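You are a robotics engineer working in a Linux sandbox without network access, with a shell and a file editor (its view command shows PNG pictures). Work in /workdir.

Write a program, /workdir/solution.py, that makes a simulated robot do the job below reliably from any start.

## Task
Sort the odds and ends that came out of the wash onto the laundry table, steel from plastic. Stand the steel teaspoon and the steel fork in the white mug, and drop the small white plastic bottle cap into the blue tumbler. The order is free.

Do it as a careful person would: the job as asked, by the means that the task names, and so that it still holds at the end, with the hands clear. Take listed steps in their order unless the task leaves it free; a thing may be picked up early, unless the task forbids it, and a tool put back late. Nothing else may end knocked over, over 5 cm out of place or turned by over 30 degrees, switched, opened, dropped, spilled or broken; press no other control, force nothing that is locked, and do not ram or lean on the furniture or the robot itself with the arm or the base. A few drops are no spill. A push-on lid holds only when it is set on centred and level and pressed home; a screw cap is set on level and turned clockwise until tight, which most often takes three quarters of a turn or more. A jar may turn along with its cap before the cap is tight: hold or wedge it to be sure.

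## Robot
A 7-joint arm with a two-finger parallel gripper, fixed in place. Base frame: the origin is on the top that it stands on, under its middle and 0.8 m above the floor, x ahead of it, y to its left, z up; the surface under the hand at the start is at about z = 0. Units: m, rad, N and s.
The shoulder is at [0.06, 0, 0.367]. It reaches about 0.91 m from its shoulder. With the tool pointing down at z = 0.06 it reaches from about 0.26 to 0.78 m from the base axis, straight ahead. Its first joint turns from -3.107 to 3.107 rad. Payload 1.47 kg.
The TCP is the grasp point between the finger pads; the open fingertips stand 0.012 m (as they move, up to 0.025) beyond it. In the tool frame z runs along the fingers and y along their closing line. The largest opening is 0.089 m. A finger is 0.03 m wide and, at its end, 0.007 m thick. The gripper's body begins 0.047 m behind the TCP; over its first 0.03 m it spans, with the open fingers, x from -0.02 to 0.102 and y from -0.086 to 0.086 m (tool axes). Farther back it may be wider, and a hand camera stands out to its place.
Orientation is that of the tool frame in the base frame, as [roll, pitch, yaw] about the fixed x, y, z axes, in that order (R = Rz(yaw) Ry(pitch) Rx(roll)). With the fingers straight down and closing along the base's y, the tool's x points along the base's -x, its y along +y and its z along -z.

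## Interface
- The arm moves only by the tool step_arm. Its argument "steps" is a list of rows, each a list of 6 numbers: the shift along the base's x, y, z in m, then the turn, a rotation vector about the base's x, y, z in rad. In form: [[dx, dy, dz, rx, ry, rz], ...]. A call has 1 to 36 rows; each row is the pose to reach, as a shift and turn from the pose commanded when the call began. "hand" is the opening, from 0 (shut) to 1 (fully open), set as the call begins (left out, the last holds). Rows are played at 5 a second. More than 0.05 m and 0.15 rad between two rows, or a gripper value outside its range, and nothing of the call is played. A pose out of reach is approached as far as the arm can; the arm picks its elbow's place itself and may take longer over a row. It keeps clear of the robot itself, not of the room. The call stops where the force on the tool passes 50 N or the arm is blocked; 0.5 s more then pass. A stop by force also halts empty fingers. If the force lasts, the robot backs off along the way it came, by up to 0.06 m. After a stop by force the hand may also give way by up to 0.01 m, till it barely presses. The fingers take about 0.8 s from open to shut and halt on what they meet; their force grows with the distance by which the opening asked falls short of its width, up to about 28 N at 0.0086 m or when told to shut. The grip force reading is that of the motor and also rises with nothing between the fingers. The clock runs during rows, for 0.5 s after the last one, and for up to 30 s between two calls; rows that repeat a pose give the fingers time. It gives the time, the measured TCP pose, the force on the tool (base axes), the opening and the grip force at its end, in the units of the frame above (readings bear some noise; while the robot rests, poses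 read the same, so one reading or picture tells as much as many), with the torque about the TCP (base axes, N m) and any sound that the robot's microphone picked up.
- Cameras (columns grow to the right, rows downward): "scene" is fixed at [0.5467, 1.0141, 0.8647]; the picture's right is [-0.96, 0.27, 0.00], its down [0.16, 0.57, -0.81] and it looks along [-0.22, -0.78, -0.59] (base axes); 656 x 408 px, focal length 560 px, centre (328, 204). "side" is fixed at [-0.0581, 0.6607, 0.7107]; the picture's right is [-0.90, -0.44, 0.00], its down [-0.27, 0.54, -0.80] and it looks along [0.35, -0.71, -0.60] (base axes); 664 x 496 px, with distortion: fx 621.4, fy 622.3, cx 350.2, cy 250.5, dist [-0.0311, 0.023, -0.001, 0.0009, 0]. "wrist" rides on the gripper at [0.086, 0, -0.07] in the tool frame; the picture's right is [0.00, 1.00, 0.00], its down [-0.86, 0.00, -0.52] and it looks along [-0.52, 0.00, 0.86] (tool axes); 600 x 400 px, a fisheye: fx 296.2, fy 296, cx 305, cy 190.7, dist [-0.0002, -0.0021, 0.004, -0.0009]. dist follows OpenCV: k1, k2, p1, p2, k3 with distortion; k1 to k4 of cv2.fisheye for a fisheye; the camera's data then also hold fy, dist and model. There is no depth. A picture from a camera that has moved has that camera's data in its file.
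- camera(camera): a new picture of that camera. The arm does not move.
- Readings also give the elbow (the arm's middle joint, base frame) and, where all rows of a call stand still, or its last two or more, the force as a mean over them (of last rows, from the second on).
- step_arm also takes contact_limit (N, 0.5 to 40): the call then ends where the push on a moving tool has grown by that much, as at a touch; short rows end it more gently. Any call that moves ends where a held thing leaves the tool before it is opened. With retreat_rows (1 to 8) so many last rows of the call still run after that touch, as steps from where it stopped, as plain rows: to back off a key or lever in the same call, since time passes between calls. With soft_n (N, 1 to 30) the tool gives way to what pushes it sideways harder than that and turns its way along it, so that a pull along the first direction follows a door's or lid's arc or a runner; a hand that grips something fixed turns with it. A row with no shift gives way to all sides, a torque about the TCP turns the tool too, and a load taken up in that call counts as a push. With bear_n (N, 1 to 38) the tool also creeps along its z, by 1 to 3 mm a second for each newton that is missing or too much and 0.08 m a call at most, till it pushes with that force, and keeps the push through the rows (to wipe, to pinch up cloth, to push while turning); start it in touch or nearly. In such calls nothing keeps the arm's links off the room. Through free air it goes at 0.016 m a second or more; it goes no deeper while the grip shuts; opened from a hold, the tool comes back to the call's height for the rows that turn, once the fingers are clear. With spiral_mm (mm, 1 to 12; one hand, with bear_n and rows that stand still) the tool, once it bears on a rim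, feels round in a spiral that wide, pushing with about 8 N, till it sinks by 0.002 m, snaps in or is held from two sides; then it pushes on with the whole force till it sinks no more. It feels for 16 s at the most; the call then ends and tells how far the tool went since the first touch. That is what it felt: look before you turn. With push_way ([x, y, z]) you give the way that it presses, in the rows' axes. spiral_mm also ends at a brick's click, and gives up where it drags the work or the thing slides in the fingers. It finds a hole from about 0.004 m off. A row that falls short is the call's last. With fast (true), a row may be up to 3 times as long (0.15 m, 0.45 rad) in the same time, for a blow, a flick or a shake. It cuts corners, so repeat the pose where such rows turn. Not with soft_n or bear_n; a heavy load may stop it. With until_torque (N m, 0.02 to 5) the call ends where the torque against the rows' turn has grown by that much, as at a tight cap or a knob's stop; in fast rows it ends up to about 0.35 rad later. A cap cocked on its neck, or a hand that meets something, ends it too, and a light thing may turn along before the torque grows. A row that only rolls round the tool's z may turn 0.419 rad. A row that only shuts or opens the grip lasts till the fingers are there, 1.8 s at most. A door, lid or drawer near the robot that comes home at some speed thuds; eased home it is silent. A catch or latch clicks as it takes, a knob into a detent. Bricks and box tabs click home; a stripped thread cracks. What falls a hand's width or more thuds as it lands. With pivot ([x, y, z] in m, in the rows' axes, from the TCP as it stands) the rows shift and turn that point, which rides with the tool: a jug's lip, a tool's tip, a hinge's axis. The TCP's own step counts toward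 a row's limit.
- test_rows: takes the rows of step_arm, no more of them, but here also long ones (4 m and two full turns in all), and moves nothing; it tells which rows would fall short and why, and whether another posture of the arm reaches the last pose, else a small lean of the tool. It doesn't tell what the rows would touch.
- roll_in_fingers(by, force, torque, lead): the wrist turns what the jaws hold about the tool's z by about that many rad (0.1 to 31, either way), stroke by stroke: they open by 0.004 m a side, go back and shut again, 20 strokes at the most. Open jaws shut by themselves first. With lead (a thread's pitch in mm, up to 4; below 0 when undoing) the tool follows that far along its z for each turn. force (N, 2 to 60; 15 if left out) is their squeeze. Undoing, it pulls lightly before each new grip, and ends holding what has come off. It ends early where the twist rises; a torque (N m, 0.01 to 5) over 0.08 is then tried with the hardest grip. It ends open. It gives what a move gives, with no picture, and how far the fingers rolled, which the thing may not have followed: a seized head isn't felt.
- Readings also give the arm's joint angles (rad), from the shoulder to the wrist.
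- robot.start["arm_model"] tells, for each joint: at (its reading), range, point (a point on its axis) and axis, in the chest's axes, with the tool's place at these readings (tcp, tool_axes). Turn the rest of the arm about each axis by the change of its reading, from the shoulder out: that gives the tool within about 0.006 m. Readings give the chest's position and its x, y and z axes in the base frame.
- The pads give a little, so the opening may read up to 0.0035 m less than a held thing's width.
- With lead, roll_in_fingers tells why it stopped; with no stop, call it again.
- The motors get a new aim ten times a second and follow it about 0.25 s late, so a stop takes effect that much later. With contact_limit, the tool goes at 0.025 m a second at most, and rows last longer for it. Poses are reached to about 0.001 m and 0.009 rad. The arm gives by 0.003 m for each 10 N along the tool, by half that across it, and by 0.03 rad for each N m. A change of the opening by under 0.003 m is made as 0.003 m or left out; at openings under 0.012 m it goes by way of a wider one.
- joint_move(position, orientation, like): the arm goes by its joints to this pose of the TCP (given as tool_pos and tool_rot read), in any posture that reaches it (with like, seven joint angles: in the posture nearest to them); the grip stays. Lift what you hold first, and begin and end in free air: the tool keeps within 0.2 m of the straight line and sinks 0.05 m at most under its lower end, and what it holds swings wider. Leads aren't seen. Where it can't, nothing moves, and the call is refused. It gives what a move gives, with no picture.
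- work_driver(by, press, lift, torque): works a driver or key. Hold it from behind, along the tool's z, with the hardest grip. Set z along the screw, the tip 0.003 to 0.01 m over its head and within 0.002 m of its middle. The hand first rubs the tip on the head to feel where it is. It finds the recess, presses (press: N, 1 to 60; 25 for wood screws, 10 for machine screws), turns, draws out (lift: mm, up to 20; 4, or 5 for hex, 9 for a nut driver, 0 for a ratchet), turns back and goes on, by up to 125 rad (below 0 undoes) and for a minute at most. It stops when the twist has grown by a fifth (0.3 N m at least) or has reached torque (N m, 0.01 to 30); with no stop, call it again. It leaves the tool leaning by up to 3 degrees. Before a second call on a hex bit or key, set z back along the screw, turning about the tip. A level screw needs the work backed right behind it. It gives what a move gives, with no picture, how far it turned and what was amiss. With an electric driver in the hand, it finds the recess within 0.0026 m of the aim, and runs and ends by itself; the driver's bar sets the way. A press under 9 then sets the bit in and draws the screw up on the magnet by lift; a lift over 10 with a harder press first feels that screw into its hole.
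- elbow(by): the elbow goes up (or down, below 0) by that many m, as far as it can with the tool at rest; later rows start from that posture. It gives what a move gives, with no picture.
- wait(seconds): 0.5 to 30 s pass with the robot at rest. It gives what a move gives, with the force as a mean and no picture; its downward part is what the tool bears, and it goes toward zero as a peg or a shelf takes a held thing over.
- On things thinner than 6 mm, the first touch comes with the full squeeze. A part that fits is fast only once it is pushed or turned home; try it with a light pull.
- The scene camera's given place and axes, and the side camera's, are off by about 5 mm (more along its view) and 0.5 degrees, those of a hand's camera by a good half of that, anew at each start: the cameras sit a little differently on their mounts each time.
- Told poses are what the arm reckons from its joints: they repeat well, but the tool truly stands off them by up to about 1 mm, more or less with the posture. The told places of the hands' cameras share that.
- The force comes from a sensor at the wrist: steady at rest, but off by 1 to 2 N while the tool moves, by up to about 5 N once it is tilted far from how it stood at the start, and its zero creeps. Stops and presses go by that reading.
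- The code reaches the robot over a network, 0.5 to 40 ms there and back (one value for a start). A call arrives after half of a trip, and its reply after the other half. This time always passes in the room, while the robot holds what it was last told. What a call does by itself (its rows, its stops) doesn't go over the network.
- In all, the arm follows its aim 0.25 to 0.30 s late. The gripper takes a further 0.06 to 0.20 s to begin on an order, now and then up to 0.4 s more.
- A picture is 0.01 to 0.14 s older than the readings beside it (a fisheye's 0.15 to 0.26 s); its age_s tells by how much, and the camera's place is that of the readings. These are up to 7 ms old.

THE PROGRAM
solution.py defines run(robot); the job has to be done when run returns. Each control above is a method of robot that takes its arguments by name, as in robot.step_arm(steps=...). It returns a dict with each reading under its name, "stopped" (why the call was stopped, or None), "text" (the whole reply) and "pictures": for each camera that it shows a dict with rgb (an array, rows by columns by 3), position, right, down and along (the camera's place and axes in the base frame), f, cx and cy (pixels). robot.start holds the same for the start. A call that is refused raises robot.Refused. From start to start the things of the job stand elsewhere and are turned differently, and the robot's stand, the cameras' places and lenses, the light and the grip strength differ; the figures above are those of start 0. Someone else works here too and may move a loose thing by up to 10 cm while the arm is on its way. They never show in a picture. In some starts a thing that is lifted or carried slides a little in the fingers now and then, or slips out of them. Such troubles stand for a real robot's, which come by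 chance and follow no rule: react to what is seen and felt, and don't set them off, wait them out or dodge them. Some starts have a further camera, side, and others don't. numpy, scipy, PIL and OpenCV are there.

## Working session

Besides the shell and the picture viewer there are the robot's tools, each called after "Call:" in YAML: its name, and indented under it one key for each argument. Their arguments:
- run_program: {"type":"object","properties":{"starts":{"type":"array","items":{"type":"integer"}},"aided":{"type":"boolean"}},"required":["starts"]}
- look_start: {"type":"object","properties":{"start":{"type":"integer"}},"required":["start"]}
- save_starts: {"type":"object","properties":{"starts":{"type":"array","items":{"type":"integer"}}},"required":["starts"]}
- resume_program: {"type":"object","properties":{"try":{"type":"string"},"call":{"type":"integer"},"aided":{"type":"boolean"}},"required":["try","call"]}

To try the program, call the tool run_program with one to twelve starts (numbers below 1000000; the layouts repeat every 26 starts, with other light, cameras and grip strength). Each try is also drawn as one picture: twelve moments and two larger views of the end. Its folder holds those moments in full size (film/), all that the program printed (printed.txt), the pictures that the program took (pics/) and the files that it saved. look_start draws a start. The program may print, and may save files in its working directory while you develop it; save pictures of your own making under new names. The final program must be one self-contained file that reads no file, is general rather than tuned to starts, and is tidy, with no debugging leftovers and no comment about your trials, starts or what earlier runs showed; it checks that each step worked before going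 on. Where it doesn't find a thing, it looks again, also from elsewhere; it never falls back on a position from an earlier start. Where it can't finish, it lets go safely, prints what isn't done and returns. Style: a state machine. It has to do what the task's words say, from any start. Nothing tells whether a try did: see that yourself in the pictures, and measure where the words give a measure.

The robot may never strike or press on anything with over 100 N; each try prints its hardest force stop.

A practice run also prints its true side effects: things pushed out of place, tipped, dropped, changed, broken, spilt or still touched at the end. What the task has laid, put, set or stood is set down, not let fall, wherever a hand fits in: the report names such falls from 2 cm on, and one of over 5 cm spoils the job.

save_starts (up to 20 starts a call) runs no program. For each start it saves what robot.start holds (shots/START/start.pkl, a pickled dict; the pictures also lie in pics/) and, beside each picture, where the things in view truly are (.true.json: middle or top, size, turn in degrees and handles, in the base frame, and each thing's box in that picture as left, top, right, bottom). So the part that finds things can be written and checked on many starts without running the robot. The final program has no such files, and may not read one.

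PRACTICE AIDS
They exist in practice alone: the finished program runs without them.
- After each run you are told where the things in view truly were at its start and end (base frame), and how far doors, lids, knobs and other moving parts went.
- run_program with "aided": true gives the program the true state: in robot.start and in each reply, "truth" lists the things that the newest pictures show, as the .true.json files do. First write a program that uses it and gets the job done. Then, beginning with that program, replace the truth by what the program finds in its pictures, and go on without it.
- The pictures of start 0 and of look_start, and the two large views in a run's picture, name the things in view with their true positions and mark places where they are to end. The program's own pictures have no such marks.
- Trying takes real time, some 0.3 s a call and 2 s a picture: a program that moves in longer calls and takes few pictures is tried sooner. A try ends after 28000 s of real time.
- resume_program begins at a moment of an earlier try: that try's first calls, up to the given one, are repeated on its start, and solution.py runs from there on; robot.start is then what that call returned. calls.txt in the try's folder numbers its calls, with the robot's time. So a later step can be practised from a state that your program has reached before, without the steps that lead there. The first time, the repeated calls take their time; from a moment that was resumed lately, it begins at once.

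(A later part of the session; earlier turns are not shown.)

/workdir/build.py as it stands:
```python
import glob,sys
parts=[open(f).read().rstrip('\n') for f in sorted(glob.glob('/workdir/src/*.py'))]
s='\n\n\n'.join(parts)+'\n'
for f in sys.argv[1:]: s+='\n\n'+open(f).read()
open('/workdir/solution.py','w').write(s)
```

```bash
cd /workdir; cat src/g_job.py
```

```text
# ---------------------------------------------------------------- the job

class State(Enum):
    START = auto()        # make out the table and get an overview
    CHOOSE = auto()       # pick the next thing to work on
    SEARCH = auto()       # look for whatever has no known place
    AIM = auto()          # look into the mug or tumbler that the thing is meant for
    INSPECT = auto()      # look at the thing from close by
    APPROACH = auto()     # bring the hand over it
    GRASP = auto()        # go down, shut the jaws and lift
    CARRY = auto()        # bring it over its vessel
    DELIVER = auto()      # put it in there
    VERIFY = auto()       # see that it is in
    SET_DOWN = auto()     # stand it up, or lay it where it can be taken better
    RECOVER = auto()      # come back to free air after a setback
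    LET_GO = auto()       # lower it where it is and let go
    REVIEW = auto()       # take the hand away and look over the whole table


MAX_TRIES = 10            # for each thing
MAX_MISHAPS = 7           # within one try
MAX_STEPS = 400
# Places to search, as (u, distance from the wall), with the slants from which to look.
SEARCH_PLACES = ((0.27, 0.36, (0, 15)), (0.12, 0.13, (0, 15, 30)), (0.45, 0.15, (0, 15, 30)), (0.13, 0.3, (45,)),
                 (0.18, 0.45, (35, 50)), (0.52, 0.35, (0, 15)), (0.0, 0.15, (30, 45)))


class Job:
    """The state machine. Each state is the method of its name, and gives the next state."""

    def __init__(self, robot):
        self.body = Body(robot)
        self.start_pictures = robot.start["pictures"]
        self.room = self.eyes = self.planner = None
        self.name = None              # the thing in work
        self.hold = None              # how it is, or is about to be, held
        self.holding = False
        self.shifting = False         # whether it has to be set down again first
        self.line = None              # the poses that lead into its vessel
        self.way_out = []             # the poses that lead from the work back to free air
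        self.last_places = {}         # where each thing was when it was last seen or felt
        self.before = {}              # for each thing, its vessel without it: view, vessel and the arm's posture
        self.snags = []
        self.placed = set()
        self.tries, self.mishaps = Counter(), 0

    def run(self):
        state = State.START
        for step in range(MAX_STEPS + 1):
            if step == MAX_STEPS or self.mishaps > MAX_MISHAPS:
                break
            try:
                state = getattr(self, state.name.lower())()
            except Setback as setback:
                print(f"{self.name or 'table'}, {state.name.lower()}: {setback}")
                self.mishaps += 1
                state = State.RECOVER
            if state is None:
                break
        if self.holding:
            with suppress(Setback):
                self.let_go()
        for name, vessel in GOALS.items():
            print(f"The {name} is in the {vessel}." if name in self.placed
                  else f"Not done: the {name} was not seen to be in the {vessel}.")

    # ---- looking

    @property
    def load(self):
        return self.hold.balls if self.holding else None

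    @property
    def off_table(self):
        """The things that are not to be looked for on the table."""
        return self.placed | {self.name} if self.holding else self.placed

    def look(self, camera="wrist"):
        picture = self.body.picture(camera)
        return self.eyes.prepare(View(picture, self.body.balls(self.hold.cover if self.holding else None)))

    def watch(self, points, distance, slants, skip=(), unlike=None):
        """Brings the hand's camera before these points and looks. Gives the names of what it sees."""
        for extra in (0, 0.06, -0.04, 0.12):
            if self.reach(viewpoints(self.room, np.atleast_2d(points), distance + extra, slants, self.load, skip, unlike)):
                return self.eyes.observe(self.look(), self.off_table)
        return set()

    def close_look(self, name, distance):
        """Looks at a thing from close by, from elsewhere if need be, so that its place is known well."""
        unlike = None
        for slants in ((0, 10, 20, 35, 50), (15, 30, 45), (0, 20, 40)):
            thing = self.room.things.get(name)
            if thing is None:
                break
            self.last_places[name] = thing.middle
            points = thing.points()[:12] if isinstance(thing, Utensil) else (thing.points()[::4] + thing.middle) / 2
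            if name not in self.watch(points, distance, slants, (name,), unlike):
                unlike = self.eyes.views[-1]
            elif np.linalg.norm(self.room.things[name].middle - thing.middle) < 0.025:
                return
        self.room.things.pop(name, None)
        raise Setback(f"the {name} is not where it was")

    # ---- moving

    def options(self, candidates, opening, load, skip=(), near=None):
        """The candidates, each a line or a hold with its cost, that the arm can run; each with postures and cost."""
        candidates = list(candidates)
        lines = [plan.line if isinstance(plan, Hold) else plan for plan, _ in candidates]
        for i, postures, cost in self.planner.options(lines, [cost for _, cost in candidates],
                                                      self.body.q if near is None else near, opening, load, skip):
            yield candidates[i][0], postures, cost

    def travel(self, posture, carefully=False):
        """Goes through free air to this posture, if there is a way. carefully: only low and over the open table."""
        landing = partial(self.room.landing_gap, skip=(GOALS.get(self.name),)) if carefully else None
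        route = self.planner.route(self.body.q, posture, self.body.width, self.load, landing, 16 if carefully else 60)
        if route is None:
            return False
        for waypoint in route:
            self.body.swing(waypoint, 0.5 if self.holding else 1.2)
            self.check_grip()
        return True

    def reach(self, candidates, opening=None, skip=()):
        """Goes to the beginning of the best of these lines, and gives it; None if there is none."""
        best = list(islice(self.options(candidates, opening or self.body.width, self.load, skip), 4))
        for carefully in (True, False) if self.holding else (False,):
            for line, postures, cost in best:
                if (not carefully or cost < best[0][2] + 0.4) and self.travel(postures[0], carefully):
                    return line
        return None

    @property
    def squeeze(self):
        """The opening to ask for: shut on steel, a little under its width on thin plastic."""
        return 0.0 if isinstance(self.hold.thing, Utensil) else self.hold.width - 0.006

    @property
    def opening(self):
        """The opening with which the fingers go round the thing in work."""
        return {"cap": CAP_OPENING, "tumbler": MAX_OPENING}.get(self.name, PINCH_OPENING)

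    @property
    def jaws_empty(self):
        return self.body.width < self.squeeze + 0.001

    def check_grip(self):
        if self.holding:
            if self.jaws_empty:
                raise Setback("it slipped out of the fingers")
            self.last_places[self.name] = apply(self.body.tool, self.hold.spine.mean(0)) * (1, 1, 0)

    def descend(self, line, slow, beyond):
        """Runs the line till it touches something, slowly at the end and beyond. Gives how far it stayed above the end."""
        self.way_out = line[-2::-1]
        end, way = line[-1], unit(line[-1][:3, 3] - line[-2][:3, 3])
        if not self.body.slide(line[:-1] + [shifted(end, -way * slow)], contact_limit=3.5):
            self.body.slide([shifted(end, way * beyond)], step=0.0015, contact_limit=2.5)
        self.check_grip()
        return self.body.tool[2, 3] - end[2, 3]

    def rise(self):
        """Back along the line to free air."""
        ahead, self.way_out = [T for T in self.way_out if T[2, 3] > self.body.tool[2, 3] + 0.001], []
        if ahead:
            self.body.move(ahead)

    def release(self):
        self.body.grip(self.opening)
        self.holding = False
        self.body.call("wait", seconds=0.5)
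        self.rise()

    # ---- the states

    def start(self):
        views = [View(picture, self.body.balls()) for picture in self.start_pictures.values()]
        for _ in range(3):
            angle, distance, votes = find_wall(views)
            if votes > 8:
                break
            self.body.swing(self.body.q - np.eye(7)[6] * np.copysign(2.0, self.body.q[6]))
            views.append(View(self.body.picture("wrist"), self.body.balls()))
        else:
            raise Setback("the table cannot be made out")
        self.room = Room(angle, distance)
        self.eyes, self.planner = Eyes(self.room), Planner(self.body.arm, self.room)
        self.room.tray = find_tray([self.eyes.prepare(view) for view in views], self.room)
        for view in sorted(views, key=lambda view: not view.fisheye):
            self.eyes.observe(view)
        for u in (0.28, 0.2):
            self.watch(self.room.to_base(u, self.room.wall - 0.22), 0.36, (0, 15), unlike=self.eyes.views[-1])
        return State.CHOOSE

    def choose(self):
        todo = [name for name in GOALS if name not in self.placed and self.tries[name] < MAX_TRIES]
        if not todo:
            return State.REVIEW
        self.name = min(todo, key=lambda name: self.tries[name] // 4)
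        self.planner.whim = 0.25 * min(4, max(0, self.tries[self.name] - 1))
        self.tries[self.name] += 1
        self.mishaps, self.snags = 0, []
        return State.SEARCH

    def search(self):
        things, room = self.room.things, self.room

        def missing():
            return [name for name in SHAPES if name not in self.off_table and self.tries[name] <= MAX_TRIES
                    and (name not in things or not things[name].sightings)]

        hints = [things[name].middle if name in things else self.last_places.get(name) for name in missing()]
        places = [(hint, (0, 15, 30, 45)) for hint in hints if hint is not None]
        places += [(room.to_base(u, room.wall - from_wall), slants) for u, from_wall, slants in SEARCH_PLACES]
        for place, slants in places:
            if not missing():
                break
            self.watch(place, 0.33, slants, SHAPES.keys() - VESSELS)
            for camera in self.start_pictures:
                if camera != "wrist" and any(name not in things for name in missing()):
                    self.eyes.observe(self.look(camera), self.off_table)
        if GOALS[self.name] not in things:
            raise Setback(f"the {GOALS[self.name]} is nowhere to be seen")
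        if self.holding or self.name in things:
            return State.AIM
        if self.name in self.before:
            return State.VERIFY
        raise Setback("it is nowhere to be seen")

    def aim(self):
        name = GOALS[self.name]
        self.close_look(name, 0.29)
        vessel = self.room.things[name]
        if vessel.lying is not None:
            if self.holding:
                return State.SET_DOWN
            self.name = name
            return State.APPROACH
        self.before[self.name] = self.eyes.views[-1], vessel, self.body.q
        return State.CARRY if self.holding else State.INSPECT

    def inspect(self):
        self.close_look(self.name, 0.25)
        return State.APPROACH

    def holds(self):
        """The ways to take the thing in work, best first, with their postures and whether they only shift it."""
        name, room, opening = self.name, self.room, self.opening
        if isinstance(SHAPES[name], Round):
            candidates = cap_holds(room, name) if name == "cap" else lying_holds(room, name)
            for hold, postures, _ in islice(self.options(candidates, opening, None, (name,)), 4):
                yield hold, postures, name == "tumbler"
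            return
        whole = []
        for hold, postures, cost in islice(self.options(handle_holds(room, name), opening, None, (name,)), 12):
            if len(whole) < 5:
                ways_in = self.options(into_mug(hold, room), opening, hold.balls, (name, "in mug"), postures[0])
                whole += [(cost + more, hold, postures) for _, _, more in islice(ways_in, 1)]
        for _, hold, postures in sorted(whole, key=lambda plan: plan[0]):
            yield hold, postures, False
        for hold, postures, _ in islice(self.options(shifting_holds(room, name), opening, None, (name,)), 4):
            yield hold, postures, True

    def approach(self):
        if not all(name in self.room.things for name in (self.name, GOALS.get(self.name, self.name))):
            raise Setback("its vessel is not where it was")
        self.body.grip(self.opening)
        for self.hold, postures, self.shifting in self.holds():
            if self.travel(postures[0]):
                break
        else:
            raise Setback("the hand has no way to it")
        old = self.room.things[self.name]
        self.eyes.observe(self.look(), self.placed)
        new = self.room.things.get(self.name)
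        if new is None or has_moved(old, new):
            raise Setback("it has been moved")
        self.hold = self.hold.shifted(new.middle - old.middle)
        if self.planner.hand_gap(np.array(self.hold.line), self.opening, None, (self.name,)).min() < -0.003:
            raise Setback("the way to it is not clear")
        return State.GRASP

    def grasp(self):
        line, free_push, flat = self.hold.line, self.body.push, isinstance(self.hold.thing, Utensil)
        self.room.things[self.name] = replace(self.room.things[self.name], error=0.01, sightings=())
        if self.descend(line, 0.007, -0.001 if flat else 0.0) > 0.012:
            raise Setback("something is in the way")
        if flat:
            self.body.bear_down(free_push)
        self.body.grip(self.squeeze)
        if self.jaws_empty or self.body.width > self.hold.width + 0.004:
            raise Setback(f"the jaws shut to {self.body.width:.4f} m, not to {self.hold.width:.4f} m")
        self.holding = True
        del self.room.things[self.name]
        self.rise()
        self.check_grip()
        return State.SET_DOWN if self.shifting else State.CARRY

    def carry(self):
        vessel = GOALS[self.name]
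        if vessel not in self.room.things:
            return State.SEARCH
        lines = over_tumbler(self.hold, self.room) if self.name == "cap" else into_mug(self.hold, self.room, self.snags)
        self.line = self.reach(lines, self.opening, ("in " + vessel,))
        if not self.line:
            raise Setback(f"the hand has no way to the {vessel}")
        if not all(self.eyes.still_there(self.look(camera), vessel) for camera in self.start_pictures):
            return State.SEARCH
        return State.DELIVER

    def deliver(self):
        self.check_grip()
        short = self.descend(self.line, 0.015, 0.0 if self.name == "cap" else 0.006)
        top, bottom = apply(self.body.tool, self.hold.spine)
        if short > (0.008 if self.name == "cap" else 0.025):
            self.snags.append(bottom)
            raise Setback(f"it got stuck on its way into the {GOALS[self.name]}")
        if self.name != "cap":
            self.room.standing[self.name] = Standing(bottom, top)
        self.release()
        return State.VERIFY

    def verify(self):
        name, vessel = self.name, GOALS[self.name]
        earlier_view, earlier_vessel, posture = self.before[name]
        if not self.travel(posture):
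            raise Setback(f"the hand has no way to look into the {vessel}")
        self.room.standing.pop(name, None)
        view = self.look()
        seen = self.eyes.observe(view, self.placed | {name})
        if vessel not in seen and vessel not in self.room.things:
            raise Setback(f"the {vessel} is not where it was")
        change = Change(view, self.room.things[vessel], earlier_view, earlier_vessel)
        if name == "cap":
            inside = floor_covered(change) > 0.12
        else:
            standing, score = find_standing(change, SHAPES[name])
            inside = score > 0.45
            if inside:
                self.room.standing[name] = standing
        if not inside:
            raise Setback(f"it is not to be seen in the {vessel}")
        self.room.things.pop(name, None)
        self.placed.add(name)
        return State.CHOOSE

    def set_down(self):
        lines = (upright_on_table if self.name == "tumbler" else onto_free_place)(self.hold, self.room)
        line = self.reach(lines, self.opening)
        if not line:
            raise Setback("there is no free place for it")
        if self.descend(line, 0.015, 0.008) > 0.025:
            raise Setback("something is in the way")
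        self.room.things[self.name] = self.hold.set_down_at(self.body.tool)
        self.release()
        return State.CHOOSE

    def recover(self):
        if self.room is None:
            return None
        lost = self.holding and self.jaws_empty
        if lost:
            self.holding = False
        elif self.way_out and not self.holding:
            self.body.grip(self.opening)
        self.rise()
        if self.holding:
            if self.mishaps > 4:
                return State.LET_GO
            return State.SET_DOWN if self.shifting or self.mishaps > 2 else State.CARRY
        vessel = self.room.things.get(GOALS.get(self.name))
        if lost and vessel and np.linalg.norm(self.body.tool[:2, 3] - vessel.at) < 0.15:
            return State.VERIFY
        return State.CHOOSE

    def let_go(self):
        T = self.body.tool
        self.descend([T, shifted(T, -UP * lowest(T, self.opening, self.load))], 0.015, 0.004)
        self.release()
        return State.CHOOSE

    def review(self):
        self.watch(self.room.to_base(0.26, self.room.wall - 0.25), 0.42, (0, 15, 30))
        strays = self.eyes.observe(self.look()) & self.placed
        for name in strays:
            self.placed.remove(name)
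            self.room.standing.pop(name, None)
        return State.CHOOSE if any(self.tries[name] < MAX_TRIES for name in strays) else None


def run(robot):
    Job(robot).run()
```

```bash
cd /workdir; python build.py devlog.py
```

```text
(no output)
```

Call:
run_program:
  starts: [0,1]
  aided: true

```text
start 0: the program ran to its end; ended at 323 s after 197 calls; force stops 0; side effects: none; picture: runs/018_start0/film.png
truly, at the start (base frame, m): teaspoon middle [0.202, 0.006, 0.002], turned 31.0 degrees; fork middle [0.26, 0.148, 0.002], turned -70.0 degrees; bottle cap middle [0.38, -0.122, 0.008], turned 15.0 degrees; plastic tumbler middle [0.295, 0.268, 0.053], turned 46.0 degrees; laundry window casement middle [0.483, -0.294, 0.692], turned to 0.0 degrees (shut 0.0, open 70.0); peg jaw middle [0.251, -0.245, 0.009], turned to -0.0 degrees (shut 0.0, open 18.0); clothes peg middle [0.244, -0.239, 0.009], turned 49.0 degrees; clothes peg middle [0.229, -0.223, 0.009], turned -131.0 degrees; peg jaw middle [0.222, -0.217, 0.009], turned to -0.0 degrees (shut 0.0, open 18.0); clothes peg middle [0.266, -0.26, 0.009], turned 42.0 degrees; peg jaw middle [0.272, -0.267, 0.009], turned to -0.0 degrees (shut 0.0, open 18.0); peg jaw middle [0.207, -0.201, 0.009], turned to -0.0 degrees (shut 0.0, open 18.0); clothes peg middle [0.2, -0.195, 0.009], turned 48.0 degrees; peg jaw middle [0.288, -0.283, 0.009], turned to -0.0 degrees (shut 0.0, open 18.0); clothes peg middle [0.295, -0.289, 0.009], turned -132.0 degrees; peg jaw middle [0.185, -0.179, 0.009], turned to -0.0 degrees (shut 0.0, open 18.0)
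truly, at the end (base frame, m): teaspoon middle [0.571, 0.072, 0.058], turned 108.0 degrees; fork middle [0.566, 0.059, 0.078], turned 95.0 degrees; plastic tumbler middle [0.295, 0.268, 0.053], turned 46.0 degrees; enamel mug middle [0.582, 0.085, 0.043], turned 3.0 degrees; peg jaw middle [0.157, -0.151, 0.009], turned to -0.0 degrees (shut 0.0, open 18.0); clothes peg middle [0.163, -0.157, 0.009], turned -132.0 degrees; clothes peg middle [0.178, -0.173, 0.009], turned 48.0 degrees; peg jaw middle [0.185, -0.179, 0.009], turned to -0.0 degrees (shut 0.0, open 18.0)
truly, parts that move: laundry window casement turns from 0 (shut) to 70 (open) degrees: 0 at the start, 0 to 0 on the way, 0 at the end; peg jaw turns from 0 (shut) to 18 (open) degrees: -0 at the start, -0 to -0 on the way, -0 at the end; peg jaw turns from 0 (shut) to 18 (open) degrees: -0 at the start, -0 to -0 on the way, -0 at the end; peg jaw turns from 0 (shut) to 18 (open) degrees: -0 at the start, -0 to -0 on the way, -0 at the end; peg jaw turns from 0 (shut) to 18 (open) degrees: -0 at the start, -0 to -0 on the way, -0 at the end; peg jaw turns from 0 (shut) to 18 (open) degrees: -0 at the start, -0 to -0 on the way, -0 at the end; peg jaw turns from 0 (shut) to 18 (open) degrees: -0 at the start, -0 to -0 on the way, -0 at the end; peg jaw turns from 0 (shut) to 18 (open) degrees: -0 at the start, -0 to -0 on the way, -0 at the end
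teaspoon, approach: it has been moved
teaspoon, approach: it has been moved
fork, grasp: the jaws shut to 0.0000 m, not to 0.0170 m
The cap is in the tumbler.

start 1: the program ran to its end; ended at 203 s after 134 calls; force stops 0; side effects: none; picture: runs/018_start1/film.png
truly, at the start (base frame, m): teaspoon middle [0.388, -0.06, 0.002], turned 69.0 degrees; mug top [0.54, -0.022, 0.004], turned 68.0 degrees; fork middle [0.2, 0.122, 0.002], turned 127.0 degrees; bottle cap middle [0.21, -0.025, 0.008], turned -139.0 degrees; plastic tumbler middle [0.305, 0.137, 0.053], turned -89.0 degrees; pillowcase middle [0.524, 0.399, 0.009], its own corners [[0.508, 0.184, 0.009], [0.722, 0.393, 0.015], [0.545, 0.593, 0.009], [0.331, 0.385, 0.011]], 100% lying open
truly, at the end (base frame, m): teaspoon middle [0.538, -0.034, 0.057], turned 108.0 degrees; mug top [0.54, -0.022, 0.004], turned 68.0 degrees; fork middle [0.574, -0.018, 0.09], turned 179.0 degrees; bottle cap middle [0.312, 0.138, 0.012], turned -119.0 degrees; plastic tumbler middle [0.305, 0.137, 0.053], turned -88.0 degrees; enamel mug middle [0.545, -0.008, 0.043], turned 68.0 degrees; clothes peg middle [0.128, -0.193, 0.009], turned -132.0 degrees; clothes peg middle [0.143, -0.208, 0.009], turned 48.0 degrees; peg jaw middle [0.15, -0.214, 0.009], turned to -0.0 degrees (shut 0.0, open 18.0); peg jaw middle [0.121, -0.187, 0.009], turned to -0.0 degrees (shut 0.0, open 18.0); clothes peg middle [0.165, -0.23, 0.009], turned 48.0 degrees; peg jaw middle [0.171, -0.236, 0.009], turned to -0.0 degrees (shut 0.0, open 18.0); peg jaw middle [0.187, -0.253, 0.009], turned to -0.0 degrees (shut 0.0, open 18.0); clothes peg middle [0.194, -0.259, 0.009], turned -131.0 degrees; clothes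 peg middle [0.208, -0.274, 0.009], turned 49.0 degrees; peg jaw middle [0.215, -0.28, 0.009], turned to -0.0 degrees (shut 0.0, open 18.0)
truly, parts that move: peg jaw turns from 0 (shut) to 18 (open) degrees: -0 at the start, -0 to -0 on the way, -0 at the end; peg jaw turns from 0 (shut) to 18 (open) degrees: -0 at the start, -0 to -0 on the way, -0 at the end; peg jaw turns from 0 (shut) to 18 (open) degrees: -0 at the start, -0 to -0 on the way, -0 at the end; peg jaw turns from 0 (shut) to 18 (open) degrees: -0 at the start, -0 to -0 on the way, -0 at the end; peg jaw turns from 0 (shut) to 18 (open) degrees: -0 at the start, -0 to -0 on the way, -0 at the end; peg jaw turns from 0 (shut) to 18 (open) degrees: -0 at the start, -0 to -0 on the way, -0 at the end; peg jaw turns from 0 (shut) to 18 (open) degrees: -0 at the start, -0 to -0 on the way, -0 at the end; peg jaw turns from 0 (shut) to 18 (open) degrees: -0 at the start, -0 to -0 on the way, -0 at the end
The cap is in the tumbler.
The teaspoon is in the mug.
The fork is in the mug.
```

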